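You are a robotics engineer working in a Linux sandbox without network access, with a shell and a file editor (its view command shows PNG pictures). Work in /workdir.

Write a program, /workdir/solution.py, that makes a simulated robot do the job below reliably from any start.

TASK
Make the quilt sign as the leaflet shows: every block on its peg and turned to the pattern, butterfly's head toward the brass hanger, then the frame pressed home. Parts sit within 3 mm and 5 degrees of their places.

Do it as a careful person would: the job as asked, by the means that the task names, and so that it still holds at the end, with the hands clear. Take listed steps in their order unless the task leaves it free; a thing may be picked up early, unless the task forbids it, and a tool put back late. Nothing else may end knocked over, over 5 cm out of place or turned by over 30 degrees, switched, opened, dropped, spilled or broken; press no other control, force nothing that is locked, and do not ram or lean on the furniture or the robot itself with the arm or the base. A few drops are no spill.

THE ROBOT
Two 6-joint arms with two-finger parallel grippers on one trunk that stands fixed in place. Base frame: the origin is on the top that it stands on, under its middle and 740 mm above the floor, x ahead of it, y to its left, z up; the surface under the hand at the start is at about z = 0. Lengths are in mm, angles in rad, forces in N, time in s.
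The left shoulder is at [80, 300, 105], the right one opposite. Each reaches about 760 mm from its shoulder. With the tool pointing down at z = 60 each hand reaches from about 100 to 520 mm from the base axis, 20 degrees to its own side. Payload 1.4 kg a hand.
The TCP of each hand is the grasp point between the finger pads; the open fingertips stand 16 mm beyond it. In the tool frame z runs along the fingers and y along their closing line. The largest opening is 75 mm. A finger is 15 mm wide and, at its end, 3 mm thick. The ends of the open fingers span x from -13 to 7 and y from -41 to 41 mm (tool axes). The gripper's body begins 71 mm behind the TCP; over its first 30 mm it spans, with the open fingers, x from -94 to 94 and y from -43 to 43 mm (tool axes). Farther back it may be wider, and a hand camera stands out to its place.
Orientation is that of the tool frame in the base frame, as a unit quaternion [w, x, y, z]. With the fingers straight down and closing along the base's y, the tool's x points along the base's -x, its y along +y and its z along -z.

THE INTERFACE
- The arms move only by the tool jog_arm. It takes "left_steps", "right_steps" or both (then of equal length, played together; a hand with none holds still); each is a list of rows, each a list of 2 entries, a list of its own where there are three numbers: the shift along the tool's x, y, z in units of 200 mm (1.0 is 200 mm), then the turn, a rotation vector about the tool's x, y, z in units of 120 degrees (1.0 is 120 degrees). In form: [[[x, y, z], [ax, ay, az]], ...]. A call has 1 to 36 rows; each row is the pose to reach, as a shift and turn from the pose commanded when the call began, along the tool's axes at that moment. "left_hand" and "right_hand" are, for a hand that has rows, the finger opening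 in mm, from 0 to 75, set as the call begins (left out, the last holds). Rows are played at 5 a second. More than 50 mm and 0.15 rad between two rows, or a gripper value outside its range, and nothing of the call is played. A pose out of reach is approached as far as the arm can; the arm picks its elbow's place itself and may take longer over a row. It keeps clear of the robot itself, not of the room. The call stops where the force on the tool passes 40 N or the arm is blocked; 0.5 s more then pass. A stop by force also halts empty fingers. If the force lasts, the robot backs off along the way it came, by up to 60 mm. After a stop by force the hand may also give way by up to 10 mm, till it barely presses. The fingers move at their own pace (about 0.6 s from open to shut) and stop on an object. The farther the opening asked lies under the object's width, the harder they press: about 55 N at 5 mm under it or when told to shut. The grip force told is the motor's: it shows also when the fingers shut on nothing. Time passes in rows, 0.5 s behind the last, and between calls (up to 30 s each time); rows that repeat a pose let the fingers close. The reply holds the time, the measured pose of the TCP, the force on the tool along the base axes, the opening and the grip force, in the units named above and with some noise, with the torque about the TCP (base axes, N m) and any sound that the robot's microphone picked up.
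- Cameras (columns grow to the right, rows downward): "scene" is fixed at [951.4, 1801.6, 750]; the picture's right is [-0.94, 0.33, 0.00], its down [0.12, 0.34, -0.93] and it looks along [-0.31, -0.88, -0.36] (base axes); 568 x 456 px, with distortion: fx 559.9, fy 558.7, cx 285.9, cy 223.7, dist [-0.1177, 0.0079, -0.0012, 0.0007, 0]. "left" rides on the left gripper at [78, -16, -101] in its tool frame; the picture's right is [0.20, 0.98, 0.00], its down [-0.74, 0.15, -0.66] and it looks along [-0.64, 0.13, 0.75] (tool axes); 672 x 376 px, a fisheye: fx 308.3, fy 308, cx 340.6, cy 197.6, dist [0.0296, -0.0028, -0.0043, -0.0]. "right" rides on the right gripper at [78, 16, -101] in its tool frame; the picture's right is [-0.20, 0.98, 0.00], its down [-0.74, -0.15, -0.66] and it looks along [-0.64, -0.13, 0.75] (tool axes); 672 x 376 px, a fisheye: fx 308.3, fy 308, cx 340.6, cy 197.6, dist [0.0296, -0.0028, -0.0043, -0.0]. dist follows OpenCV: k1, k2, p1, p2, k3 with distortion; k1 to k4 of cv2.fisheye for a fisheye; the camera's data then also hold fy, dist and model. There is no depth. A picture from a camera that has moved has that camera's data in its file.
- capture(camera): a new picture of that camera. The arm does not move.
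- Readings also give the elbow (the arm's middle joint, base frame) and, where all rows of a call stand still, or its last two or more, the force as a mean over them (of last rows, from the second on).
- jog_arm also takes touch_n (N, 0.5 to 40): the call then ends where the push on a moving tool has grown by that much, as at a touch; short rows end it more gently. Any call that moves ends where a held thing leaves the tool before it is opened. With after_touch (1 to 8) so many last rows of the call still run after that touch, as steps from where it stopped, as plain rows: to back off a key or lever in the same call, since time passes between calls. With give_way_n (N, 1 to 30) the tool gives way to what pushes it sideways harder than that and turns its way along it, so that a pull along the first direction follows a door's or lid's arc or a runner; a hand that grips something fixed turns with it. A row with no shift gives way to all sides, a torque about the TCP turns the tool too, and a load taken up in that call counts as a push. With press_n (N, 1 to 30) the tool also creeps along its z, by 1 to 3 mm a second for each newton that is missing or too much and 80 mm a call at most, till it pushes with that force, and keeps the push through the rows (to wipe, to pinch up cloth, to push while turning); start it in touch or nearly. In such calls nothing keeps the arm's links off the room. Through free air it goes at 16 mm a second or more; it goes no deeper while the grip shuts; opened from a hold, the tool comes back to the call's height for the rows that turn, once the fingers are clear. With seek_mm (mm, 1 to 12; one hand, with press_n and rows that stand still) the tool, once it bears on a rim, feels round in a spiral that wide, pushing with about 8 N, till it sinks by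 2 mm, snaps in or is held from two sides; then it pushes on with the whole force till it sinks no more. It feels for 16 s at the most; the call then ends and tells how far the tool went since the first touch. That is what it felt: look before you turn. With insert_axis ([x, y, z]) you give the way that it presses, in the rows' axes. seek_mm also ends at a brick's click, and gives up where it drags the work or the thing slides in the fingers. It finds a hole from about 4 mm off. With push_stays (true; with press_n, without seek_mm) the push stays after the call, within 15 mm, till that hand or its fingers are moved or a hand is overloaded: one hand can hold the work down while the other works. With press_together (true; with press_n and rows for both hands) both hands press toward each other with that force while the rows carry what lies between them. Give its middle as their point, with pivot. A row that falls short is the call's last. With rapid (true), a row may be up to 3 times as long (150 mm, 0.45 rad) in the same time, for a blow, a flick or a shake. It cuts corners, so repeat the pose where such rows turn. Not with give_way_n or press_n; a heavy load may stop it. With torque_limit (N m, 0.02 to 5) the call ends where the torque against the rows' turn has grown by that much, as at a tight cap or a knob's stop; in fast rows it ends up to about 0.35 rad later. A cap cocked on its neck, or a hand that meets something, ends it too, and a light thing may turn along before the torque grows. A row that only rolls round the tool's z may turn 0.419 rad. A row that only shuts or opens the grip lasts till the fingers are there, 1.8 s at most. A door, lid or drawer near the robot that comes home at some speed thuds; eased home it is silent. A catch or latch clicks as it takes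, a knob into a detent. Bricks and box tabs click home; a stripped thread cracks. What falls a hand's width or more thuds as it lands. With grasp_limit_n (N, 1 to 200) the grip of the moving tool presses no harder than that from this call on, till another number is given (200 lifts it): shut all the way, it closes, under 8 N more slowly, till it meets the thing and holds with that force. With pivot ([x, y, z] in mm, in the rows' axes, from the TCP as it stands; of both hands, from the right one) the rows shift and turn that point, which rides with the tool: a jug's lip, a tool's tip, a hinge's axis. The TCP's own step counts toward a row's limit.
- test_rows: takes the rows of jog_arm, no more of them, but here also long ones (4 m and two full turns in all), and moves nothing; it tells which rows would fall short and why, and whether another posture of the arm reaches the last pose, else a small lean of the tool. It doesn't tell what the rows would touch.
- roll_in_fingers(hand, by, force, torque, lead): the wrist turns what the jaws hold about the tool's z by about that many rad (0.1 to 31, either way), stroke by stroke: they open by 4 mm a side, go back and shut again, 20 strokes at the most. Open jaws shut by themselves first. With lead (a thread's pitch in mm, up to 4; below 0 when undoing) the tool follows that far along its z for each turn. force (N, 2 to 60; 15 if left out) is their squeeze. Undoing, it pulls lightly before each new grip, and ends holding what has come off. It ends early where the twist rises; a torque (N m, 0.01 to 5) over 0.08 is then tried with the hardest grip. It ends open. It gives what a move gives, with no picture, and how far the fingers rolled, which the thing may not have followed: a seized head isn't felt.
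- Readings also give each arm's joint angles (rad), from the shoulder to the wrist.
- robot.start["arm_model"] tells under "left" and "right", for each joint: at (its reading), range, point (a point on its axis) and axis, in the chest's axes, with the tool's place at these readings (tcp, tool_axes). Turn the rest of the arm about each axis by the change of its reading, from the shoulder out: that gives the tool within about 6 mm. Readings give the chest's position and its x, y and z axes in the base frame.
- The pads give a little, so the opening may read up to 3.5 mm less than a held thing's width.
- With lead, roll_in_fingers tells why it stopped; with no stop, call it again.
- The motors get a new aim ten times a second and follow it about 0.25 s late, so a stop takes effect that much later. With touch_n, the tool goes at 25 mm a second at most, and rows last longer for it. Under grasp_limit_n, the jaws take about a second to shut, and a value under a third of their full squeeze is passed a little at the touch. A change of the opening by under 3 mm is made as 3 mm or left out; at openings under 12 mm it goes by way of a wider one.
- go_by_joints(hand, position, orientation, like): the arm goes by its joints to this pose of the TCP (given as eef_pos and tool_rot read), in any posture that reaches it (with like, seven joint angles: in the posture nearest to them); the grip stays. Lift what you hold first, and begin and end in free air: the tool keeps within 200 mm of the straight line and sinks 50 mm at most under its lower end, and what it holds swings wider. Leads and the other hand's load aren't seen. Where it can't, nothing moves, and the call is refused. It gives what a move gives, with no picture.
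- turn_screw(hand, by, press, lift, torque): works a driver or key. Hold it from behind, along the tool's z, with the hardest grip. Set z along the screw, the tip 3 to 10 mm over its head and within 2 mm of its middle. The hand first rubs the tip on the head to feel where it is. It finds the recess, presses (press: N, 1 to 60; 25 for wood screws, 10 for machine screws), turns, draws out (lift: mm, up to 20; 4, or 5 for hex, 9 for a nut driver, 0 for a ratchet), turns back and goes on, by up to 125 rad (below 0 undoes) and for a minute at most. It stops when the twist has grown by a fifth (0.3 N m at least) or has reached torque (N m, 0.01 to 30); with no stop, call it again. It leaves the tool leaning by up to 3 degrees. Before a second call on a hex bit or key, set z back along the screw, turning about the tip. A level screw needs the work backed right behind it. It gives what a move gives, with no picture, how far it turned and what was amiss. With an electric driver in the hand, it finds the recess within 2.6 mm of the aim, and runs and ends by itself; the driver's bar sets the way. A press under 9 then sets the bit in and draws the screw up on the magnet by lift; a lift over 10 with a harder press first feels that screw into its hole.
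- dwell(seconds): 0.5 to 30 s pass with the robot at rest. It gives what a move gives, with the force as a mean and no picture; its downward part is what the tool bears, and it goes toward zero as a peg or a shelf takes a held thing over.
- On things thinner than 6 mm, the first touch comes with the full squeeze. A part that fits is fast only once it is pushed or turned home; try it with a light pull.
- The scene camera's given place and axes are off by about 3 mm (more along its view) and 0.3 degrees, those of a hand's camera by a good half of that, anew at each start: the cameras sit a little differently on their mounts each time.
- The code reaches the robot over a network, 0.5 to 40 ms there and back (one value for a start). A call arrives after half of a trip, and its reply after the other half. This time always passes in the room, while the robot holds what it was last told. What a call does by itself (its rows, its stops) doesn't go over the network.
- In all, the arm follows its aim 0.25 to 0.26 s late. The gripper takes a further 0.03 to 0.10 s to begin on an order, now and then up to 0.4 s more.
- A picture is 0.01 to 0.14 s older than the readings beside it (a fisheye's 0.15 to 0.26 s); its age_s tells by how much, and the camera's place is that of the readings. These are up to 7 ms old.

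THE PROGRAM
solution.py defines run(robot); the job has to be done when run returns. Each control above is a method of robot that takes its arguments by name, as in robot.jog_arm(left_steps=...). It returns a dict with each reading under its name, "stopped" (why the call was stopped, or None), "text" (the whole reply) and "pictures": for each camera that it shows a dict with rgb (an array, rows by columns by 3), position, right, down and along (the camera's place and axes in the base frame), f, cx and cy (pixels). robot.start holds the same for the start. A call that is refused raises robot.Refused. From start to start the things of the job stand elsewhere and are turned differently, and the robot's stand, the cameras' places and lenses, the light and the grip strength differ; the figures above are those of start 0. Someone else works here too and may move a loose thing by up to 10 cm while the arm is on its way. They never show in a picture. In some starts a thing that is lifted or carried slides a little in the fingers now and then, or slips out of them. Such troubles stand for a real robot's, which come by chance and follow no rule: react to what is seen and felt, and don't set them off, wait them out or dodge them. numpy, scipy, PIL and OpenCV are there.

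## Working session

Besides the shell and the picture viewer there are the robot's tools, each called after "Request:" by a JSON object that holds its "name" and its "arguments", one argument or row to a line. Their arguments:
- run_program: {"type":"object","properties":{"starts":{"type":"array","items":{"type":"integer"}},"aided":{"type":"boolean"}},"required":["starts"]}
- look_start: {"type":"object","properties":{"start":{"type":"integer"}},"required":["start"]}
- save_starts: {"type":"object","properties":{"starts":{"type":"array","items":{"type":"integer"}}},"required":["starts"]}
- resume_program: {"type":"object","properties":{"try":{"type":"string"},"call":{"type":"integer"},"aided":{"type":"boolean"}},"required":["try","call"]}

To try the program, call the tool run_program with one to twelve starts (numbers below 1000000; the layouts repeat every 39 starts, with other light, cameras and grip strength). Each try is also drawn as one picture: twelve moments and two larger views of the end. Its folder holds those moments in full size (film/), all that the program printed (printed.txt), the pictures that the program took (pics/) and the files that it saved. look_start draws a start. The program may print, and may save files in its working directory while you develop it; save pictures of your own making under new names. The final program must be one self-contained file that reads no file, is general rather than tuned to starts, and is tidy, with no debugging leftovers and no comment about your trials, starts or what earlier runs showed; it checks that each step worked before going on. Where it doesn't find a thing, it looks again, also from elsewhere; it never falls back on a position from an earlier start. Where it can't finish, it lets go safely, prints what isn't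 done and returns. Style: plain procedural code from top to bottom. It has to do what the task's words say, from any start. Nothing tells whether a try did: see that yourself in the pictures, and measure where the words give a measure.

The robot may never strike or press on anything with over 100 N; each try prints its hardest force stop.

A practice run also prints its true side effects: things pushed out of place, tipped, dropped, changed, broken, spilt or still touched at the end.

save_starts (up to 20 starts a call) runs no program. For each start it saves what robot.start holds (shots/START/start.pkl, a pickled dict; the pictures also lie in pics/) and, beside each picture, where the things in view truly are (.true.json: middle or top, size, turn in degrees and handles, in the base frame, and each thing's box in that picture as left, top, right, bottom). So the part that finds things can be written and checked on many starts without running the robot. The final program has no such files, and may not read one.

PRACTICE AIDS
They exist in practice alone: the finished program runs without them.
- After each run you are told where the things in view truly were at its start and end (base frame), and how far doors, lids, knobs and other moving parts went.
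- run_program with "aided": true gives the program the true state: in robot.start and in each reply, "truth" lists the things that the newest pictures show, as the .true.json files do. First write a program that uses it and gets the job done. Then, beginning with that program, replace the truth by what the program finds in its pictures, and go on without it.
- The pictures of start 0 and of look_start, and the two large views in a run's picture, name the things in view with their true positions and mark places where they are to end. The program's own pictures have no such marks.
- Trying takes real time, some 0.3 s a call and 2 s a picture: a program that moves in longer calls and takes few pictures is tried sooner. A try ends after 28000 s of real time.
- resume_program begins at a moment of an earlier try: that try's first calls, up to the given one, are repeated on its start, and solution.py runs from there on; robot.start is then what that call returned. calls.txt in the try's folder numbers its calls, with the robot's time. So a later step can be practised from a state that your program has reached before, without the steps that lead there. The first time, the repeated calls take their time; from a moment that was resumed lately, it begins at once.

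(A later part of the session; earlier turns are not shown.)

```bash
cd /workdir && cat src/c_arm.py src/d_world.py
```

```text
# ---------------------------------------------------------------- the arms

DOWN = np.diag([-1.0, 1.0, -1.0])
JOINT_LOW = np.array([-2.58, -1.53, 0.04, -1.535, 0.04, -2.058])
JOINT_HIGH = np.array([3.01, 2.05, 3.05, 1.535, 3.10, 2.058])
HOME_JOINTS = np.array([0.0, 0.44, 1.31, 1.41, QUARTER, 0.0])
JOINT_LAG = np.array([8, 14, 13, 13, 13, 11]) / 1000
DITHER = np.outer([1, 1, -0.8, -0.8, 0.6, 0.6, -0.45, -0.45, 0.3, 0.3, -0.15, -0.15, 0, 0],
                  [0.015, 0.02, -0.02, 0.025, 0.025, 0.025])

# The calibration: for each arm six joint offsets, a shift and a lean of its foot; then the board's x, y, yaw.
ARM_TERMS = {"left": slice(0, 11), "right": slice(11, 22)}
BOARD_TERMS = slice(22, 25)
ARM_DOUBT = np.r_[np.array([0.7, 0.5, 0.7, 2.5, 2.5, 2.5]) * DEG, 1.5, 1.5, 1.5, 0.3 * DEG, 0.7 * DEG]


def foot(hand):
    return np.array([60.0, 300.0 * SIDE[hand], 104.9])


def forward(hand, q):
    """The tool's pose for the six joint angles."""
    s, q = SIDE[hand], np.moveaxis(np.asarray(q, float), -1, 0)
    return (pose(turn(2, -s * q[0]), foot(hand)) @ pose(turn(1, q[1]), [20, 0, 0])
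            @ pose(turn(1, q[2] - QUARTER), [0, 0, 264]) @ pose(turn(1, q[3] - QUARTER), [245, 0, 60])
            @ pose(turn(0, s * (q[4] - QUARTER)) @ turn(2, s * q[5]) @ DOWN, [0, 0, -74]) @ flat(44, 0, 166.25))


def backward(hand, T):
    """The six joint angles for a pose of the tool, NaN where it is out of reach."""
    s, R = SIDE[hand], T[..., :3, :3]
    x, y, z = np.moveaxis(T[..., :3, 3] - R @ [44, 0, 166.25] - foot(hand), -1, 0)
    azimuth = np.arctan2(y, x)
    M = turn(2, -azimuth) @ R @ DOWN
    pitch = np.arctan2(M[..., 0, 2], M[..., 2, 2])
    out, up = np.hypot(x, y) - 20 + 74 * np.sin(pitch), z + 74 * np.cos(pitch)
    span, upper, lower = np.hypot(out, up), 264.0, np.hypot(245, 60)
    with np.errstate(invalid="ignore"):
        shoulder = np.arctan2(out, up) - np.arccos((upper ** 2 + span ** 2 - lower ** 2) / (2 * upper * span))
        elbow = np.pi - np.arccos((upper ** 2 + lower ** 2 - span ** 2) / (2 * upper * lower)) + np.arctan2(60, 245)
    return np.stack([-s * azimuth, shoulder, elbow, pitch + np.pi - shoulder - elbow,
                     QUARTER - s * np.arcsin(M[..., 1, 2]), s * np.arctan2(M[..., 1, 0], M[..., 1, 1])], -1)


def joint_margin(q):
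    """How far, in rad, the nearest joint is from its stop or the elbow from being stretched."""
    margins = np.minimum(q - JOINT_LOW, JOINT_HIGH - q).min(-1)
    return np.nan_to_num(np.minimum(margins, (q[..., 2] - 0.45) / 2), nan=-1.0)


def foot_error(hand, terms):
    home = (forward(hand, HOME_JOINTS) - forward(hand, HOME_JOINTS + terms[:6]))[:3, 3]
    return flat(*foot(hand)) @ from_step(np.r_[terms[6:9] + home, terms[9:11], 0]) @ flat(*-foot(hand))


def true_tool(hand, q, calibration):
    terms = calibration[ARM_TERMS[hand]]
    return foot_error(hand, terms) @ forward(hand, q + terms[:6])


def joints_for(job, hand, T):
    terms = job["calibration"][ARM_TERMS[hand]]
    return backward(hand, inverse(foot_error(hand, terms)) @ T) - terms[:6]


def joints_now(job, hand):
    return np.delete(job["reading"][hand + "_joint angles"], 2)


def tool_now(job, hand):
    return true_tool(hand, joints_now(job, hand), job["calibration"])


def gap_now(job, hand):
    return float(job["reading"][hand + "_finger_gap"])


def tool_pose(x, y, z, heading, tilt=0.0):
    """The tool with its fingertips at this place, its front toward the heading, tipped forward by tilt."""
    return pose(turn(2, heading) @ turn(1, -np.asarray(tilt)) @ DOWN, np.stack(np.broadcast_arrays(x, y, z), -1)) @ flat(*-TIP)


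def board_pose(calibration):
    x, y, yaw = calibration[BOARD_TERMS]
    return flat(x, y, 0, yaw)


def calibrate(job, hand, q, fit):
    """Kalman update of the calibration from a fit of the board or of a thing that lies flat on the table."""
    def mismatch(calibration):
        seen = true_tool(hand, q, calibration) @ job["mount"][hand] @ fit["pose"]
        return to_step(inverse(board_pose(calibration) if fit["kind"] == "board" else levelled(seen)) @ seen)[told]

    if fit["kind"] == "board":
        told, slack = np.arange(6), spread(0.7, 0.5, 0.12, 0.12)
    else:
        told, slack = np.arange(2, 5), spread(1, 0.5 + 2e-5 * fit["range"] ** 2, 1.0, 1.0)
    noise = (4 * inverse(fit["info"] + 1e-6 * np.eye(6)) + inverse(slack))[np.ix_(told, told)]
    before, doubt = job["calibration"], job["doubt"]
    estimate = before
    for _ in range(2):
        error = mismatch(estimate)
        H = np.array([mismatch(estimate + 1e-5 * nudge) - error for nudge in np.eye(len(before))]).T / 1e-5
        error, total = error + H @ (before - estimate), H @ doubt @ H.T + noise
        gain = doubt @ H.T @ inverse(total)
        estimate = before - gain @ error
    if error @ inverse(total) @ error < 12 * len(told):
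        job["calibration"], job["doubt"] = estimate, doubt - gain @ total @ gain.T
        return True
    return False


def follow(job, hand, joints, gap=None, **options):
    """Plays rows of joint angles. Gives the reason where the call was stopped."""
    joints = np.clip(joints, JOINT_LOW, JOINT_HIGH)
    for first in range(0, len(joints), 36):
        part = joints[first:first + 36]
        steps = [to_step(T) for T in inverse(forward(hand, job["command"][hand])) @ forward(hand, part)]
        options[hand + "_steps"] = [[(s[:3] / 200).tolist(), (s[3:] / (120 * DEG)).tolist()] for s in steps]
        if gap is not None:
            options[hand + "_hand"] = float(gap)
        job["reading"] = job["robot"].jog_arm(**options)
        job["snapped"] |= job["frame_on"] and "snap" in job["reading"]["text"]
        job["command"][hand] = joints_now(job, hand) if job["reading"]["stopped"] else part[-1]
        if job["reading"]["stopped"]:
            return job["reading"]["stopped"]
    return None


def in_rows(hand, joints, mm, rad):
    """Rows along a way of joint angles, at most so far apart."""
    joints = np.asarray(joints)
    fine = np.vstack([np.linspace(a, b, 20, endpoint=False) for a, b in zip(joints, joints[1:])] + [joints[-1:]])
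    T = forward(hand, fine)
    turns = Rotation.from_matrix(T[:-1, :3, :3].transpose(0, 2, 1) @ T[1:, :3, :3]).magnitude()
    length = np.r_[0, np.cumsum(np.maximum(np.linalg.norm(np.diff(T[:, :3, 3], axis=0), axis=1) / mm, turns / rad) + 1e-9)]
    marks = np.linspace(0, length[-1], int(np.ceil(length[-1])) + 1)[1:]
    return np.stack([np.interp(marks, length, angles) for angles in fine.T], -1)

# ---------------------------------------------------------------- what is known of the table

CELL, MAP_CORNER, MAP_SHAPE = 5.0, np.array([-300.0, -900.0]), (260, 360)
MAP_PLACES = MAP_CORNER + CELL * np.moveaxis(np.indices(MAP_SHAPE), 0, -1)
FRAME_SEAT = flat(0, 0, RIM_TOP)
LEVELS, LOW_THINGS, UNSEEN = (0, 20, 45, 65, 85, 110, 140, 180, 230), 45, 300


def thing_boxes(kind, T):
    if kind != "frame":
        return [box(T, BLOCK_HALF, BLOCK_TOP)]
    half = [(FRAME_HALF - FRAME_INNER) / 2, FRAME_HALF]
    return [box(T @ flat(0, 0, 0, k * QUARTER) @ flat(FRAME_WALL, 0, 0), half, FRAME_TOP) for k in range(4)]


def sign_boxes(job):
    """The board with its cleats and hanger, its pegs, and the parts that are on it."""
    B = board_pose(job["calibration"])
    boxes = [box(B, BOARD_HALF + 18, RIM_TOP + 2), box(B @ flat(0, BOARD_HALF + 18, 0), 18, 5),
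             box(B, PITCH + PEG_HALF, PEG_TOP)]
    boxes += [box(B @ T, BLOCK_HALF, BLOCK_TOP) for T in job["placed"].values()]
    boxes += thing_boxes("frame", B @ FRAME_SEAT) if job["frame_on"] else []
    return boxes if job["board_found"] else []


def corners(T, half, margin):
    """Points all over the edges of a box that is widened by the margin."""
    signs = np.array([[x, y, z] for x in (-1, 0, 1) for y in (-1, 0, 1) for z in (-1, 1)])
    return apply(T, signs * (half + [margin, margin, 0]))


def fill_hull(image, points, value):
    cv2.fillConvexPoly(image, cv2.convexHull(np.round(points).astype(np.int32)), float(value))


def held_pose(job):
    """Where the held thing is in its hand's camera frame."""
    return inverse(job["held"]["grip"] @ job["mount"][job["held"]["hand"]])


def camera_of(job, view):
    return true_tool(view["hand"], view["joints"], job["calibration"]) @ job["mount"][view["hand"]]


def take_view(job, hand):
    """Takes a picture, finds the board and the loose blocks in it, and calibrates the arm by them."""
    picture = job["robot"].capture(camera=hand)["pictures"][hand]
    snap(job)  #D
    view = make_view(picture, hand, gap_now(job, hand), job["mount"][hand], job["tint"][hand])
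    view.update(hand=hand, joints=joints_now(job, hand), board=None, hiding=[])
    terms = ARM_TERMS[hand]
    job["doubt"][terms, terms] += np.diag(0.04 * ARM_DOUBT) ** 2
    if job["held"]:
        measure_grip(job, view)
        view["hiding"] = thing_boxes(job["held"]["kind"], held_pose(job))
    if not job["board_found"]:
        locate_board(job, view)
    if job["board_found"]:
        guess = inverse(camera_of(job, view)) @ board_pose(job["calibration"])
        hiding = view["hiding"] or (thing_boxes("frame", guess @ FRAME_SEAT) if job["frame_on"] else [])
        fit = fit_model(view, lambda eye: board_edges(job["placed"], eye), guess, spread(5, 4, 1.5, 2),
                        (6, 4, 2.5, 1.2, 0.7), hiding)
        if fit["share"] < 0.7 and not job["placed"]:
            fit = same_turn(find_board(view, camera_of(job, view), spread(20, 15, 4, 10)), guess) or fit
        fit["kind"] = "board"
        if fit["share"] > 0.7 and fit["count"] >= 45 and calibrate(job, hand, view["joints"], fit):
            view["board"] = fit["pose"]
        note("  board", hand, round(fit["share"], 2), fit["count"], view["board"] is not None, mmdeg(inverse(guess) @ fit["pose"]))  #D
    view["fits"] = []
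    for fit in find_blocks(view, camera_of(job, view), spread(10, 8, 3, 10)):
        in_hand = job["held"] and np.linalg.norm((fit["pose"] - held_pose(job))[:3, 3]) < 30
        if not in_hand and table_around(view, fit["pose"], BLOCK_HALF) > 0.3 and calibrate(job, hand, view["joints"], fit):
            view["fits"].append(fit)
    return view


def same_turn(fit, guess):
    """The fit of a square thing, renamed by quarter turns so that it is turned like the guess."""
    if fit:
        k = round(yaw_of(inverse(fit["pose"]) @ guess) / QUARTER)
        R = np.kron(np.eye(2), turn(2, k * QUARTER))
        fit.update(pose=fit["pose"] @ flat(0, 0, 0, k * QUARTER), info=R.T @ fit["info"] @ R)
    return fit


def locate_board(job, view):
    fit = find_board(view, camera_of(job, view), spread(20, 15, 4, 10))
    scores = hanger_scores(view, fit["pose"]) if fit else np.zeros(4)
    if scores.max() > 0.12 and np.sort(scores)[-2] < scores.max() / 3:
        B = camera_of(job, view) @ fit["pose"] @ flat(0, 0, 0, scores.argmax() * QUARTER)
        job["calibration"][BOARD_TERMS], job["board_found"] = [B[0, 3], B[1, 3], yaw_of(B)], True


def measure_grip(job, view):
    """Finds how the held thing sits in the fingers now."""
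    held = job["held"]
    guess = held_pose(job)
    fit = fit_thing(view, held["kind"], guess, spread(3, 3, 4, 4))
    if not fit["good"] or fit["share"] < 0.85:
        tips = inverse(job["mount"][held["hand"]]) @ flat(*TIP)
        slides = [pose(turn(1, angle * DEG), [x, 0, z]) for angle in (0, -12, 12, -25, 25)
                  for x, z in ((0, 0), (0, 6), (-7, 0), (7, 0))]
        fits = [fit_thing(view, held["kind"], tips @ slide @ inverse(tips) @ guess, spread(5, 5, 8, 8), (6, 4, 2.5, 1.2, 0.7))
                for slide in slides]
        fit = max([fit] + fits, key=lambda f: f["good"] + f["share"] + f["count"] / 200)
    held["seen"] = fit["good"]
    note("  grip", round(fit["share"], 2), fit["count"], fit.get("face"), fit["good"], mmdeg(inverse(guess) @ fit["pose"]))  #D
    if fit["good"]:
        held["grip"] = inverse(job["mount"][held["hand"]] @ fit["pose"])


def bare_table_at(view, T, kind):
    """Whether the picture plainly shows the table where this thing was thought to be."""
    points = np.vstack([corners(B, 0.5 * half, 0) for B, half in thing_boxes(kind, T)])
    points = unhidden(points, np.zeros(3), view["hiding"])
    pixels = project(view, points) if len(points) else np.full((1, 2), -1.0)
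    table = sample(view["table"], pixels)[sample(view["clear"], pixels) > 0.5]
    return len(table) >= 9 and table.mean() > 0.6 and np.linalg.norm(T[:3, 3]) < 480


def note_things(job, view):
    """Brings the list of loose things and the height map up to date. Marks the things that this view shows."""
    camera = camera_of(job, view)
    fits = list(view["fits"])
    if not job["frame_on"] and not (job["held"] and job["held"]["kind"] == "frame"):
        fits += filter(None, [find_frame(view, camera)])
    for thing in job["loose"]:
        thing["seen"] = False
    for fit in fits:
        near = 35 + 0.05 * fit["range"] if fit["kind"] != "frame" else np.inf
        matches = [t for t in job["loose"] if t["kind"] == fit["kind"] and apart(t["pose"], camera @ fit["pose"]) < near]
        thing = min(matches, key=lambda t: apart(t["pose"], camera @ fit["pose"]), default=None)
        if thing is None:
            thing = {"kind": fit["kind"], "range": np.inf, "moves": 0}
            job["loose"].append(thing)
        elif fit["kind"] == "frame":
            same_turn(fit, inverse(camera) @ thing["pose"])
        record(thing, camera, fit)
    for thing in [t for t in job["loose"] if not t["seen"]]:
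        guess = inverse(camera) @ thing["pose"]
        if np.linalg.norm(guess[:3, 3]) < 330:
            fit = fit_thing(view, thing["kind"], guess, spread(8, 1, 0.5, 4), (8, 5, 2.5, 1.2, 0.7), view["hiding"])
            if fit["good"]:
                record(thing, camera, fit)
        if not thing["seen"] and bare_table_at(view, guess, thing["kind"]):
            forget(job, thing)
    carve(job, view, camera)


def record(thing, camera, fit):
    T = camera @ fit["pose"]
    if fit["range"] < max(thing["range"], 260) or apart(T, thing["pose"]) > 12 + 0.04 * fit["range"]:
        thing.update(pose=levelled(T), range=fit["range"])
    thing.update(seen=True, measured=T)


def forget(job, thing):
    job["loose"] = [t for t in job["loose"] if t is not thing]


def carve(job, view, camera):
    """Lowers the height map wherever the view looks past a place onto the table or a known low thing."""
    table = view["table"].copy()
    low = table.copy()
    boxes = sign_boxes(job) if view["board"] is not None else []
    boxes += [b for t in job["loose"] if t["seen"] for b in thing_boxes(t["kind"], t["pose"])]
    for T, half in boxes:
        fill_hull(low, project(view, corners(inverse(camera) @ T, half, 10)), 1)
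    clear = view["clear"].copy()
    for T, half in view["hiding"]:
        fill_hull(clear, project(view, corners(T, half, 3)), 0)
    table, low = (cv2.erode((cv2.blur(mask, (3, 3)) > 0.5) * clear, np.ones((5, 5), np.uint8)) for mask in (table, low))
    near = np.linalg.norm(MAP_PLACES - camera[:2, 3], axis=-1) < 700
    for level in LEVELS:
        cells = near & (job["heights"] > level)
        if cells.any() and level < camera[2, 3] - 30:
            points = np.c_[MAP_PLACES[cells], np.full(cells.sum(), level)]
            u, v = np.round(project(view, apply(inverse(camera), points))).astype(int).T
            mask = low if level >= LOW_THINGS else table
            passed = mask[v.clip(0, mask.shape[0] - 1), u.clip(0, mask.shape[1] - 1)] > 0.5
            job["heights"][cells] = np.where(passed, level, job["heights"][cells])


def look(job, hand):
    view = take_view(job, hand)
    note_things(job, view)
    return view


def draw_boxes(boxes, margin):
    heights = np.zeros(MAP_SHAPE, np.float32)
    for T, half in sorted(boxes, key=lambda b: b[0][2, 3] + b[1][2]):
        points = corners(T, half, margin)
        fill_hull(heights, ((points[:, :2] - MAP_CORNER) / CELL)[:, ::-1], points[:, 2].max())
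    return heights


def loose_boxes(job, without=None):
    return [b for t in job["loose"] if t is not without for b in thing_boxes(t["kind"], t["pose"])]


def ground(job):
    """The height of all that the hands must keep clear of."""
    tall = np.where(job["heights"] > LOW_THINGS, job["heights"], 0).astype(np.float32)
    tall = cv2.dilate(cv2.morphologyEx(tall, cv2.MORPH_OPEN, np.ones((3, 3), np.uint8)), np.ones((5, 5), np.uint8))
    return np.maximum(tall, draw_boxes(sign_boxes(job) + loose_boxes(job), 2))


def free_room(job, thing):
    """For each cell of the map, how far bare table reaches all round it once the thing is out of the way."""
    bare = job["heights"] == 0
    if "pose" in thing:
        bare |= draw_boxes(thing_boxes(thing["kind"], thing["pose"]), 25) > 0
    bare = cv2.morphologyEx(bare.astype(np.uint8), cv2.MORPH_CLOSE, np.ones((3, 3), np.uint8))
    bare[draw_boxes(sign_boxes(job) + loose_boxes(job, thing), 2) > 0] = 0
    return CELL * cv2.distanceTransform(bare, cv2.DIST_L2, 5)


def at_places(heights, places):
    i, j = np.moveaxis(np.round((places[..., :2] - MAP_CORNER) / CELL).astype(int), -1, 0)
    return heights[i.clip(0, MAP_SHAPE[0] - 1), j.clip(0, MAP_SHAPE[1] - 1)]
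```

```bash
cd /workdir && cat src/e_plan.py src/f_move.py
```

```text
# ---------------------------------------------------------------- planning

OPENING = {"block": 72.0, "frame": 44.0}
GRIP_DEPTH = {"block": 7.0, "frame": 17.0}
TILTS = np.array([0, 10, 20, 30, 38, 45]) * DEG
TILT_COST = {"table": [0, 0.3, 0.8, 1.5, 4, 9], "block": [0, 3, 8, 16, 50, 100], "frame": [0, 0.5, 1.5, 3, 10, 30]}


def sort_of(kind):
    return "frame" if kind == "frame" else "block"


def hand_points(hand, gap):
    """Points over the outside of the fingers, the gripper, its camera and the wrist, in the tool frame."""
    fingers = [[x, s * (gap / 2 + out), z] for s in (-1, 1) for xs, out, z in
               (((-7, 5), 3, 15), ((-24, 7), 5, -4), ((-50, -20, 7), 12, -33), ((-62, -25, 8), 24, -55)) for x in xs]
    body = [[x, y, -71] for x in (-94, 50, 94) for y in (-43, 0, 43)] + [[x, y, -80] for x in (-55, 5) for y in (-70, 70)]
    camera = [[105, y - 16 * SIDE[hand], -105] for y in (-30, 30)]
    return np.array(fingers + body + camera + [[-90, 0, -170], [-44, -45, -170], [-44, 45, -170]], float)


def crowding(heights, T, points, clearance):
    """How many of these points, for each pose, lie in or just over something."""
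    places = T[..., None, :3, 3] + np.einsum("...ij,nj->...ni", T[..., :3, :3], points)
    return np.clip((at_places(heights, places) + clearance - places[..., 2]) / 10, 0, 1).sum(-1)


def pose_cost(job, hand, T, heights, gap):
    """How awkward it is for the hand to come down to these poses; infinite where it can't."""
    q = joints_for(job, hand, T)
    margin = np.minimum(joint_margin(q), joint_margin(joints_for(job, hand, flat(0, 0, 25) @ T)))
    cost = np.full(margin.shape, np.inf)
    ok = margin > 0.02
    cost[ok] = (3 * np.clip(1 - margin[ok] / 0.12, 0, 1) + 0.2 * abs(q[ok][:, 5]) + 8 * np.clip(-q[ok][:, 1] - 0.25, 0, 1)
                + 3 * crowding(heights, T[ok], hand_points(hand, gap), 4))
    for failed in job["failed"]:
        cost += 3 * ((abs(T - failed)[..., :3, 3].max(-1) < 15) & (abs(T - failed)[..., :3, :3].max((-1, -2)) < 0.12))
    return cost


def grip_choices(kind):
    """Tool poses in the thing's frame, and what each costs for a move on the table and for one onto the board."""
    sort, grips, costs = sort_of(kind), [], []
    for tilt, on_table, on_board in zip(TILTS, TILT_COST["table"], TILT_COST[sort]):
        if sort == "frame":
            for along in (0, -25, 25, -50, 50):
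                for heading in (-QUARTER, QUARTER):
                    grips.append(tool_pose(FRAME_WALL, along, FRAME_TOP - GRIP_DEPTH[sort], heading, tilt))
                    costs.append((on_table + (along / 40) ** 2, on_board + (along / 28) ** 2))
            continue
        grips.append(tool_pose(0, 0, BLOCK_TOP - GRIP_DEPTH[sort], 0, tilt))
        costs.append((on_table, on_board))
        if tilt > 25 * DEG:
            for skew, lean, extra in ((12, 0, 2), (-12, 0, 2), (12, 9, 6), (-12, -9, 6)):
                tips = pose(turn(0, lean * DEG), [0, 0, BLOCK_TOP - GRIP_DEPTH[sort]])
                grips.append(tips @ tool_pose(0, 0, 0, skew * DEG, tilt))
                costs.append((on_table + extra, np.inf))
    quarters = pose(turn(2, np.arange(4) * QUARTER), np.zeros(3))
    return (quarters[:, None] @ np.array(grips)).reshape(-1, 4, 4), np.tile(costs, (4, 1))


def table_spots(job, thing):
    """Poses on bare table where the thing could be set down, and what their narrowness costs."""
    needed, wanted, every = (134, 150, 5) if thing["kind"] == "frame" else (46, 75, 5)
    room, places = free_room(job, thing)[::every, ::every], MAP_PLACES[::every, ::every]
    reach = np.min([np.linalg.norm(places - foot(hand)[:2], axis=-1) for hand in HANDS], 0)
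    ok = (room > needed) & (reach > 180) & (reach < 540) & (places[..., 0] > 90) & (abs(places[..., 1]) < 480)
    yaws = np.arange(0, 90 if thing["kind"] == "frame" else 360, 30) * DEG
    spots = pose(turn(2, yaws), np.c_[places[ok], np.zeros(ok.sum())][:, None]).reshape(-1, 4, 4)
    return spots, np.repeat(2 * np.clip((wanted - room[ok]) / (wanted - needed), 0, 1), len(yaws))


def plan_move(job, things, goals):
    """The best next move that brings one of the things toward one of the goals: straight there, or else
    to a spot on the table where a hand can take it anew. None where there is no way."""
    heights, gap = ground(job), OPENING[sort_of(things[0]["kind"])]
    grips, costs = grip_choices(things[0]["kind"])
    put = np.array([pose_cost(job, hand, flat(0, 0, 10) @ goals[:, None] @ grips, heights, gap) for hand in HANDS]) + costs[:, 1]
    picks = [np.array([pose_cost(job, hand, t["pose"] @ grips, heights, gap) for hand in HANDS]) for t in things]
    best = {"cost": np.inf}
    for thing, pick in zip(things, picks):
        total = pick[:, None] + put + apart(thing["pose"], goals[0]) / 300
        h, goal, g = np.unravel_index(total.argmin(), total.shape)
        if total.min() < best["cost"]:
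            best = {"cost": total.min(), "thing": thing, "hand": HANDS[h], "grip": grips[g], "goal": goals[goal], "direct": True}
    for thing, pick in zip(things, picks):
        detour = 4 + 8 * thing["moves"] + pick.min()
        spots, narrow = table_spots(job, thing) if detour + put.min() < best["cost"] else ([], [])
        if len(spots):
            via = np.full((len(HANDS), len(spots), len(grips)), np.inf)
            for h, hand in enumerate(HANDS):
                useful = (pick[h] + costs[:, 0] < (pick + costs[:, 0]).min() + 6) | (put[h].min(0) < put.min() + 6)
                via[h][:, useful] = pose_cost(job, hand, spots[:, None] @ grips[useful], heights, gap)
            way = sum(np.linalg.norm(spots[:, :2, 3] - T[:2, 3], axis=1) for T in (thing["pose"], goals[0]))
            onward = np.minimum((via + put.min(1)[:, None]).min((0, 2)), 200) + narrow + way / 300
            total = (pick + costs[:, 0])[:, None] + via + onward[:, None] + detour - pick.min()
            h, spot, g = np.unravel_index(total.argmin(), total.shape)
            if total.min() < best["cost"]:
                best = {"cost": total.min(), "thing": thing, "hand": HANDS[h], "grip": grips[g], "goal": spots[spot], "direct": False}
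    return best if np.isfinite(best["cost"]) else None


def raised(job, hand, T, rise, pull=0.0):
    """Joint angles with the tool higher by rise, drawn in toward its foot by pull or as far as its reach demands."""
    inward = foot(hand)[:2] - T[:2, 3]
    radius = np.linalg.norm(inward)
    pulls = np.minimum(pull + np.arange(0, 300, 5), max(radius - 190, 0))
    rises = np.r_[np.arange(rise, 0, -10), 0]
    shifts = np.array([[*(inward * p / radius), r] for r in rises for p in pulls])
    q = joints_for(job, hand, pose(np.eye(3), shifts) @ T)
    ok = joint_margin(q) > 0.01
    return q[ok.argmax()] if ok.any() else np.nan_to_num(q[joint_margin(q).argmax()])


def level_way(hand, a, b):
    """Joint angles from a to b along which the tool's height changes evenly."""
    q = np.linspace(a, b, 13)
    T = forward(hand, q)
    T[:, 2, 3] = np.linspace(T[0, 2, 3], T[-1, 2, 3], len(T))
    level = backward(hand, T)
    return np.where((joint_margin(level) > 0)[:, None], level, q)


def plan_way(job, hand, goal):
    """The way of joint angles to the goal that keeps best clear of things, and low while something is held."""
    start, heights, points = job["command"][hand], ground(job), hand_points(hand, gap_now(job, hand))
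    if job["held"]:
        boxes = thing_boxes(job["held"]["kind"], inverse(job["held"]["grip"]))
        points = np.vstack([points] + [corners(T, half, 4)[::2] for T, half in boxes])
    ends = [true_tool(hand, q, job["calibration"]) for q in (start, goal)]
    best = (np.inf, None)
    for level in (0, 70, 100, 140):
        for pull in (0, 70, 160, 300):
            tops = [raised(job, hand, T, max(level - apply(T, TIP)[2], 0), pull) for T in ends]
            stations = [start] + tops + [goal]
            way = np.vstack([level_way(hand, a, b) for a, b in zip(stations, stations[1:])])
            T = true_tool(hand, in_rows(hand, way, 15, 0.08), job["calibration"])
            cost = 5 * crowding(heights, T, points, 12).sum() + len(T) * (0.1 + (0.003 if job["held"] else 0) * T[:, 2, 3].mean())
            best = min(best, (cost, way), key=lambda option: option[0])
    note("  way cost", round(best[0], 1))  #D
    return best[1]

# ---------------------------------------------------------------- moving a hand

def go_to_joints(job, hand, q):
    """Goes to these joint angles in a way that also fixes what the arm is commanded to."""
    T = forward(hand, q)
    x, y, z, w = Rotation.from_matrix(T[:3, :3]).as_quat()
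    try:
        job["reading"] = job["robot"].go_by_joints(hand=hand, position=T[:3, 3].tolist(), orientation=[w, x, y, z],
                                                   like=np.insert(q, 2, 0).tolist())
        job["command"][hand] = joints_now(job, hand) if job["reading"]["stopped"] else q
    except job["robot"].Refused:
        job["command"][hand] = joints_now(job, hand)


def travel(job, hand, goal, gap=None):
    """Takes the hand through free air to these joint angles. Tells whether it got there."""
    way = plan_way(job, hand, goal)
    rows = in_rows(hand, way, 22, 0.1) if job["held"] else in_rows(hand, way, 38, 0.135)
    job["bias"][hand] = np.zeros(6)
    stopped = follow(job, hand, np.vstack([rows, [goal] * 2]), gap)
    if not stopped and abs(joints_now(job, hand) - goal).max() > 0.045:
        go_to_joints(job, hand, goal)
    report(job, hand, "travel", true_tool(hand, goal, job["calibration"]))  #D
    return not stopped


def park(job, hand):
    """Draws the hand in and turns it outward, out of the other one's way."""
    azimuths = SIDE[hand] * np.array([45, 30, 60, 15]) * DEG
    T = tool_pose(*(foot(hand)[:2, None] + 200 * np.array([np.cos(azimuths), np.sin(azimuths)])), 140, azimuths)
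    choice = crowding(ground(job), T, hand_points(hand, 75), 15).argmin()
    travel(job, hand, raised(job, hand, T[choice], 0), 75)


def use_hand(job, hand):
    if job["working"] not in (None, hand):
        park(job, job["working"])
    job["working"] = hand


def move(job, hand, T, mm=12, shake=False, gap=None):
    """A short straight move to this pose, with the joints' friction led ahead of or shaken out."""
    start, goal = job["command"][hand], joints_for(job, hand, T) + job["bias"][hand]
    if not np.isfinite(goal).all():
        return False
    lead = JOINT_LAG * np.clip((goal - joints_now(job, hand)) / 0.02, -1, 1)
    rows = in_rows(hand, level_way(hand, start, goal), mm, 0.1) + lead
    stopped = follow(job, hand, np.vstack([rows, goal + DITHER if shake else [goal + lead, goal]]), gap)
    report(job, hand, "move", T)  #D
    return not stopped


def settle(job, hand, T, within=2.0):
    """Brings the hand to this pose in free air, and learns by how much the joints sag there."""
    for _ in range(3):
        if not move(job, hand, T, shake=True):
            return False
        miss = joints_now(job, hand) - joints_for(job, hand, T)
        off = np.linalg.norm(apply(tool_now(job, hand), TIP) - apply(T, TIP))
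        job["bias"][hand] = np.clip(job["bias"][hand] - (0.9 if off > 4 else 0.5) * miss, -0.04, 0.04)
        if off < within:
            break
    return True


def set_fingers(job, hand, gap):
    follow(job, hand, [job["command"][hand]] * 4, gap)
    report(job, hand, "fingers", tool_now(job, hand))  #D


def rise(job, hand, by, gap=None):
    """Lifts the hand straight up from where it is."""
    T = tool_now(job, hand)
    stations = [job["command"][hand]] + [raised(job, hand, T, height) + job["bias"][hand] for height in (min(by, 25), by)]
    stopped = follow(job, hand, np.vstack([in_rows(hand, stations, 10, 0.1), stations[-1:] * 2]), gap)
    report(job, hand, "rise", flat(0, 0, by) @ T)  #D
    return not stopped


def look_out(job, hand, azimuth, radius, height):
    """Turns the hand's camera to a part of the table. Tells whether the hand got there."""
    azimuth = SIDE[hand] * azimuth * DEG
    T = tool_pose(foot(hand)[0] + radius * np.cos(azimuth), foot(hand)[1] + radius * np.sin(azimuth), height, azimuth)
    if radius > 250 and crowding(ground(job), T, hand_points(hand, 75), 15) > 0:
        return False
    use_hand(job, hand)
    return travel(job, hand, raised(job, hand, T, 0), 75)


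def survey(job):
    """Sweeps both cameras over the table, and only then reads the views, with the arms calibrated by all of them."""
    views = []
    for hand in HANDS:
        for azimuth in (30, -5, -40, -75):
            look_out(job, hand, azimuth, 210, 155)
            views.append(take_view(job, hand))
    for view in views:
        note_things(job, view)


def search(job, found):
    """Looks from one place after another until found() holds."""
    for radius, height, azimuths in ((210, 155, (-58, -22, 12)), (340, 110, (-65, -40, -15, 10, 35)),
                                     (190, 150, (-105, -80, -45, -10, 25, 60))):
        for hand in sorted(HANDS, key=lambda h: h != job["working"]):
            for azimuth in azimuths:
                if found():
                    return True
                if look_out(job, hand, azimuth, radius, height):
                    look(job, hand)
    return found()
```

```bash
cd /workdir && cat src/g_work.py src/h_frame.py src/z_run.py
```

```text
# ---------------------------------------------------------------- taking and setting down

HELD_GAP = {"block": (42, 52), "frame": (14, 25)}


def still_held(job):
    """Whether the fingers still have their thing. If not, it is no longer counted as held."""
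    if job["held"]:
        low, high = HELD_GAP[sort_of(job["held"]["kind"])]
        if not low < gap_now(job, job["held"]["hand"]) < high:
            note("LOST", job["held"]["kind"])  #D
            job["held"] = None
    return job["held"] is not None


def stayed(thing, planned):
    return thing["seen"] and apart(thing["pose"], planned) < 25 and abs(yaw_of(inverse(planned) @ thing["pose"])) < 10 * DEG


def pick_up(job, plan):
    """Takes the thing with the planned grip and lifts it. Tells whether it is in the hand."""
    thing, hand, grip = plan["thing"], plan["hand"], plan["grip"]
    sort, planned = sort_of(thing["kind"]), thing["pose"]
    if sort == "block" and not plan["direct"]:
        grip = flat(0, 0, -5) @ grip
    use_hand(job, hand)
    travel(job, hand, raised(job, hand, planned @ grip, 58), OPENING[sort])
    look(job, hand)
    if not thing["seen"]:
        job["failed"].append(planned @ grip)
        forget(job, thing)
    if not stayed(thing, planned):
        return False
    planned, target = thing["pose"], thing["pose"] @ grip
    settle(job, hand, flat(0, 0, GRIP_DEPTH[sort] + 14) @ target, 3.0)
    ready = False
    for _ in range(3):
        if not settle(job, hand, target):
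            break
        look(job, hand)
        if not stayed(thing, planned) or apart(thing["pose"], planned) > 7:
            break
        target = levelled(thing["measured"], thing["measured"][2, 3]) @ grip
        miss = apply(tool_now(job, hand), TIP) - apply(target, TIP)
        note("  pregrasp", miss, thing["measured"][:3, 3])  #D
        ready = np.hypot(*miss[:2]) < 4 and abs(miss[2]) < 2.5
        if np.hypot(*miss[:2]) < 2.5 and abs(miss[2]) < 1.5:
            break
    if ready and thing["seen"]:
        job["held"] = {"kind": thing["kind"], "hand": hand, "grip": grip, "moves": thing["moves"]}
        forget(job, thing)
        set_fingers(job, hand, 0)
        if still_held(job) and rise(job, hand, 28) and still_held(job):
            look(job, hand)
            if job["held"]["seen"]:
                return True
            move(job, hand, target)
    job["failed"].append(planned @ grip)
    let_go(job, hand, OPENING[sort])
    return False


def let_go(job, hand, gap):
    """Opens the fingers, lifts the hand clear and looks at what it left."""
    set_fingers(job, hand, gap)
    job["held"] = None
    rise(job, hand, 60)
    return look(job, hand)


def free_spot(job, wanted):
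    """The pose nearest to the wanted one at which the held thing can be set down as it is held, or None."""
    held = job["held"]
    spots, narrow = table_spots(job, held)
    if not len(spots):
        return None
    cost = pose_cost(job, held["hand"], spots @ held["grip"], ground(job), OPENING[sort_of(held["kind"])]) + narrow
    cost += np.linalg.norm(spots[:, :2, 3] - wanted[:2, 3], axis=1) / 40 + abs(spots - wanted)[:, :2, :2].max((1, 2))
    return spots[cost.argmin()] if np.isfinite(cost.min()) else None


def set_down(job, spot):
    """Sets the held thing down on the table at or near this pose."""
    held = job["held"]
    hand, gap = held["hand"], OPENING[sort_of(held["kind"])]
    for _ in range(3):
        chosen = free_spot(job, spot)
        spot = spot if chosen is None else chosen
        travel(job, hand, raised(job, hand, spot @ held["grip"], 30))
        if not still_held(job):
            return let_go(job, hand, gap)
        look(job, hand)
        chosen = free_spot(job, spot)
        if chosen is None or apart(chosen, spot) < 30:
            break
    settle(job, hand, flat(0, 0, 9) @ spot @ held["grip"], 3.0)
    move(job, hand, flat(0, 0, -2) @ spot @ held["grip"], 4, shake=True)
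    job["loose"].append({"kind": held["kind"], "pose": spot, "range": np.inf, "moves": held["moves"] + 1})
    return let_go(job, hand, gap)


# ---------------------------------------------------------------- the blocks

def board_seen(job, view):
    """The board's pose as this view shows it, else as it is known."""
    return board_pose(job["calibration"]) if view["board"] is None else camera_of(job, view) @ view["board"]


def held_against(job, view, T):
    """The held thing's pose as seen from the place T on the board, as a shift and a turn."""
    return to_step(inverse(board_seen(job, view) @ T) @ camera_of(job, view) @ held_pose(job))


def tip_depth(grip, top):
    """How far under the held thing's top the fingertips reach."""
    return top - apply(grip, TIP + [[x, y, 0] for x in (-4, 4) for y in (-10, 10)])[:, 2].min() - 1.3


def put_on_peg(job, slot):
    """Lowers the held block onto its peg, shy of its neighbours. Tells whether it may be let go there."""
    held, seat = job["held"], slot_pose(slot)
    hand = held["hand"]
    beside = [np.subtract(other, slot) for other in job["placed"] if abs(np.subtract(other, slot)).sum() == 1]
    away = -np.sum(beside + [(0, 0)], 0)
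    over_neighbour = any(abs((seat @ held["grip"])[:2, 1] @ way) > 0.7 for way in beside)
    B = board_pose(job["calibration"])
    aim = lambda z, shy: B @ flat(*(shy * away), z) @ seat @ held["grip"]
    travel(job, hand, raised(job, hand, aim(0, 2.5), 38))
    for _ in range(5):
        if not still_held(job) or not settle(job, hand, aim(27, 2.5)):
            return False
        view = look(job, hand)
        B, miss = board_seen(job, view), held_against(job, view, seat)
        note("  above", slot, miss[:2] - 2.5 * away, miss[2], np.degrees(miss[3:]))  #D
        if not held["seen"] or joint_margin(joints_for(job, hand, aim(0, 0))) < 0:
            return False
        if np.hypot(*(miss[:2] - 2.5 * away)) > 4 or np.linalg.norm(miss[3:]) > 2.5 * DEG:
            continue
        move(job, hand, aim(15, 2), 4, shake=True)
        lowest = min(tip_depth(held["grip"], BLOCK_TOP) - 0.7, 5) if over_neighbour else 1.5
        for push in (0, 4):
            move(job, hand, aim(lowest - push, 0.4), 4, shake=True)
            if not still_held(job):
                return True
            miss = held_against(job, look(job, hand), seat)
            note("  lowered", slot, lowest, miss[:3], np.degrees(miss[3:]))  #D
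            if miss[2] < PEG_TOP - FIELD_TOP - 2.5 and np.hypot(*miss[:2]) < 3:
                return True
            if miss[2] > PEG_TOP - FIELD_TOP + 2 or np.hypot(*miss[:2]) > 2:
                break
    return False


def check_block(job, view, slot):
    """How far the block on this peg stands proud at its highest corner, or None where it isn't seen there."""
    seat = inverse(camera_of(job, view)) @ board_seen(job, view) @ slot_pose(slot)
    others = [box(seat @ inverse(slot_pose(slot)) @ T, BLOCK_HALF - 2, BLOCK_TOP - 1.5)
              for other, T in job["placed"].items() if other != slot]
    fits = [fit_thing(view, PATTERN[slot][0], seat @ flat(0, 0, z), spread(0.3, 3, 2, 1.5), (2.5, 1.2, 0.7), others)
            for z in (0, 6)]
    fit = max(fits, key=lambda f: f["share"])
    note("  check", slot, [(round(f["share"], 2), f["count"], round(f["face"], 2), mmdeg(inverse(seat) @ f["pose"])) for f in fits])  #D
    if fit["share"] < 0.6 or fit["face"] < (0.2 if fit["kind"] == "butterfly" else 0.6):
        return None
    T = inverse(seat) @ fit["pose"]
    return T[2, 3] + BLOCK_HALF * lean_of(T) / 2


def press_block(job, hand, slot):
    """Pushes a block that has stuck on its peg home with the shut fingertips."""
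    T = tool_now(job, hand)
    tips = (board_pose(job["calibration"]) @ slot_pose(slot))[:2, 3]
    shift = lambda z: flat(*(np.r_[tips, z] - apply(T, TIP))) @ T
    move(job, hand, shift(SIGN_TOP + 25), gap=0)
    move(job, hand, shift(SIGN_TOP - 10), 5, shake=True)
    rise(job, hand, 25)
    return let_go(job, hand, OPENING["block"])


def place_block(job, slot):
    """Fetches a block of the slot's kind and seats it there. Tells whether it sits."""
    kind = PATTERN[slot][0]
    of_kind = lambda: [t for t in job["loose"] if t["kind"] == kind]
    for _ in range(12):
        if not search(job, of_kind):
            return False
        plan = plan_move(job, of_kind(), (board_pose(job["calibration"]) @ slot_pose(slot))[None])
        if plan is None:
            return False
        note("PLAN", slot, kind, plan["hand"], plan["direct"], round(plan["cost"], 1), plan["thing"]["pose"][:2, 3], plan["goal"][:2, 3], np.degrees(np.arccos(-plan["grip"][2, 2])))  #D
        hand = plan["hand"]
        if not pick_up(job, plan):
            continue
        if not plan["direct"]:
            set_down(job, plan["goal"])
            continue
        on_peg = put_on_peg(job, slot)
        if not on_peg and still_held(job):
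            rise(job, hand, 30)
            set_down(job, plan["thing"]["pose"])
            continue
        job["placed"][slot] = slot_pose(slot)
        proud = check_block(job, let_go(job, hand, 57), slot)
        for limit in (2.5, 4.5):
            if proud is not None and proud > limit:
                proud = check_block(job, press_block(job, hand, slot), slot)
        if proud is not None and proud < 4.5:
            return True
        del job["placed"][slot]
    return False

# ---------------------------------------------------------------- the frame

def put_over_blocks(job, seat):
    """Lowers the held frame round the blocks until it rests on the board. Tells whether it is there."""
    held = job["held"]
    hand = held["hand"]
    B = board_pose(job["calibration"])
    travel(job, hand, raised(job, hand, B @ seat @ held["grip"], 50))
    for _ in range(5):
        if not still_held(job) or not settle(job, hand, B @ flat(0, 0, 36) @ seat @ held["grip"]):
            return False
        view = look(job, hand)
        B, miss = board_seen(job, view), held_against(job, view, seat)
        note("  above frame", miss[:3], np.degrees(miss[3:]))  #D
        if not held["seen"] or joint_margin(joints_for(job, hand, B @ seat @ held["grip"])) < 0:
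            return False
        if np.hypot(*miss[:2]) > 2.0 or np.linalg.norm(miss[3:]) > 1.5 * DEG:
            continue
        for z in (18, 7):
            move(job, hand, B @ flat(0, 0, z) @ seat @ held["grip"], 4, shake=True)
            if not still_held(job):
                return True
            view = look(job, hand)
            miss = held_against(job, view, seat)
            note("  lowered frame", z, miss[:3], np.degrees(miss[3:]))  #D
        if miss[2] < 12 and np.hypot(*miss[:2]) < 4:
            return True
    return False


def frame_miss(job, view):
    """The frame's pose as seen from its seat on the board, as a shift and a turn; None where it isn't seen there."""
    seat = inverse(camera_of(job, view)) @ board_seen(job, view) @ FRAME_SEAT
    blocks = [box(seat @ inverse(FRAME_SEAT), PITCH + BLOCK_HALF - 4, SIGN_TOP - 2)]
    fits = [fit_thing(view, "frame", seat @ flat(0, 0, z), spread(3, 5, 2, 2), (5, 2.5, 1.2, 0.7), blocks) for z in (1, 7)]
    fit = max(fits, key=lambda f: f["share"])
    note("  frame", round(fit["share"], 2), fit["count"], mmdeg(inverse(seat) @ fit["pose"]))  #D
    return to_step(inverse(seat) @ fit["pose"]) if fit["good"] else None


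def plan_press(job):
    """A pose for each hand with its shut fingertips on the frame, opposite one another and each on its own side."""
    B, heights, best = board_pose(job["calibration"]), ground(job), (np.inf, None)
    headings, tilts = (a.ravel() for a in np.meshgrid(np.arange(0, 360, 15) * DEG, TILTS[:5]))
    for skew in range(-45, 46, 15):
        across = turn(2, skew * DEG)[:, 1]
        spot = across * FRAME_WALL / abs(across @ B[:3, :3]).max()
        total, poses = abs(skew) / 30, {}
        for hand in HANDS:
            T = tool_pose(*(B[:3, 3] + SIDE[hand] * spot + [0, 0, RIM_TOP + FRAME_TOP]), headings, tilts)
            points = T[:, None, :3, 3] + np.einsum("kij,nj->kni", T[:, :3, :3], hand_points(hand, 0))
            room = SIDE[hand] * (points - B[:3, 3]) @ across
            cost = pose_cost(job, hand, flat(0, 0, 6) @ T, heights, 0) + np.clip(25 - room.min(1), 0, None) / 6 + 8 * tilts ** 2
            cost += np.where(joint_margin(joints_for(job, hand, flat(0, 0, -70) @ T)) > 0, 0, 10)
            total, poses[hand] = total + cost.min(), T[cost.argmin()]
        best = min(best, (total, poses), key=lambda option: option[0])
    note("PRESS", round(best[0], 1), [(apply(T, TIP), np.degrees(np.arccos(-T[2, 2]))) for T in best[1].values()])  #D
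    return best[1]


def press_frame(job):
    """Pushes the frame straight down with both hands, harder step by step, until it snaps home."""
    poses, depth, push = plan_press(job), dict.fromkeys(HANDS, 0), dict.fromkeys(HANDS, 0)
    if poses is None:
        return
    hands = sorted(HANDS, key=lambda h: h != job["working"])
    for hand in hands:
        travel(job, hand, raised(job, hand, poses[hand], 30), 0)
        look(job, hand)
    tips_off = lambda hand: np.hypot(*(apply(tool_now(job, hand), TIP) - apply(poses[hand], TIP))[:2])
    if all(settle(job, hand, flat(0, 0, 10) @ poses[hand], 3) and tips_off(hand) < 5 for hand in hands):
        while not job["snapped"]:
            hand = min(hands, key=lambda h: push[h] + depth[h] / 10)
            depth[hand] += 8
            if push[hand] > 28 or depth[hand] > 90 or not move(job, hand, flat(0, 0, -depth[hand]) @ poses[hand], 5):
                break
            push[hand] = job["reading"][hand + "_ft_force"][2]
            if tips_off(hand) > 8:
                break
    for hand in hands:
        move(job, hand, flat(0, 0, 22) @ poses[hand])
    park(job, hands[1])
    rise(job, hands[0], 40, 75)


def lay_frame(job):
    """Fetches the frame and lays it round the blocks. Tells whether it lies there."""
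    frames = lambda: [t for t in job["loose"] if t["kind"] == "frame"]
    for _ in range(8):
        if not search(job, frames):
            return False
        B = board_pose(job["calibration"])
        plan = plan_move(job, frames(), np.array([B @ FRAME_SEAT @ flat(0, 0, 0, k * QUARTER) for k in range(4)]))
        if plan is None:
            return False
        note("PLAN frame", plan["hand"], plan["direct"], round(plan["cost"], 1), plan["thing"]["pose"][:2, 3], plan["goal"][:2, 3], np.degrees(np.arccos(-plan["grip"][2, 2])))  #D
        hand = plan["hand"]
        if not pick_up(job, plan):
            continue
        if not plan["direct"]:
            set_down(job, plan["goal"])
            continue
        on_board = put_over_blocks(job, inverse(B) @ plan["goal"])
        if not on_board and still_held(job):
            rise(job, hand, 45)
            set_down(job, plan["thing"]["pose"])
            continue
        job["frame_on"] = True
        miss = frame_miss(job, let_go(job, hand, 36))
        if miss is not None and np.hypot(*miss[:2]) < 4 and miss[2] < 8:
            return True
        job["frame_on"] = False
    return False

# ---------------------------------------------------------------- the job

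def begin(robot):
    """The program's knowledge at the start: the cameras' tints and places on the hands, and nothing of the table."""
    job = {"robot": robot, "reading": robot.start, "command": {}, "tint": {}, "mount": {}, "bias": dict.fromkeys(HANDS, np.zeros(6)),
           "calibration": np.zeros(25), "doubt": np.diag(np.r_[ARM_DOUBT, ARM_DOUBT, 100, 100, 1] ** 2),
           "heights": np.full(MAP_SHAPE, UNSEEN), "loose": [], "placed": {}, "failed": [],
           "board_found": False, "frame_on": False, "snapped": False, "held": None, "working": None}
    for hand in HANDS:
        picture, gap = robot.start["pictures"][hand], gap_now(job, hand)
        job["tint"][hand] = table_tint(picture["rgb"])
        view = make_view(picture, hand, gap, nominal_mount(hand), job["tint"][hand])
        job["mount"][hand] = measure_mount(view, hand, gap)[0]
    for hand in HANDS:
        azimuth = SIDE[hand] * 30 * DEG
        T = tool_pose(foot(hand)[0] + 210 * np.cos(azimuth), foot(hand)[1] + 210 * np.sin(azimuth), 155, azimuth)
        go_to_joints(job, hand, raised(job, hand, T, 0))
    return job


def make_sign(job):
    """Works through the leaflet's steps. Gives what could not be done, or None."""
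    survey(job)
    dump(job, "survey")  #D
    if not search(job, lambda: job["board_found"]):
        return "the board and its hanger were not found"
    for slot, (kind, _) in PATTERN.items():
        if not place_block(job, slot):
            return f"the {kind} block of row {2 - slot[1]}, column {2 + slot[0]} and all steps after it"
    dump(job, "blocks")  #D
    if not lay_frame(job):
        return "the frame is not on the sign"
    dump(job, "frame")  #D
    for _ in range(3):
        if not job["snapped"]:
            press_frame(job)
    frame_miss(job, look(job, job["working"]))
    return None if job["snapped"] else "the frame did not snap home"


def run(robot):
    robot = _Log(robot)  #D
    _ROBOT.append(robot)  #D
    job = begin(robot)
    undone = make_sign(job)
    park(job, job["working"])
    print("Not done: " + undone + "." if undone else "The quilt sign is made.")
```

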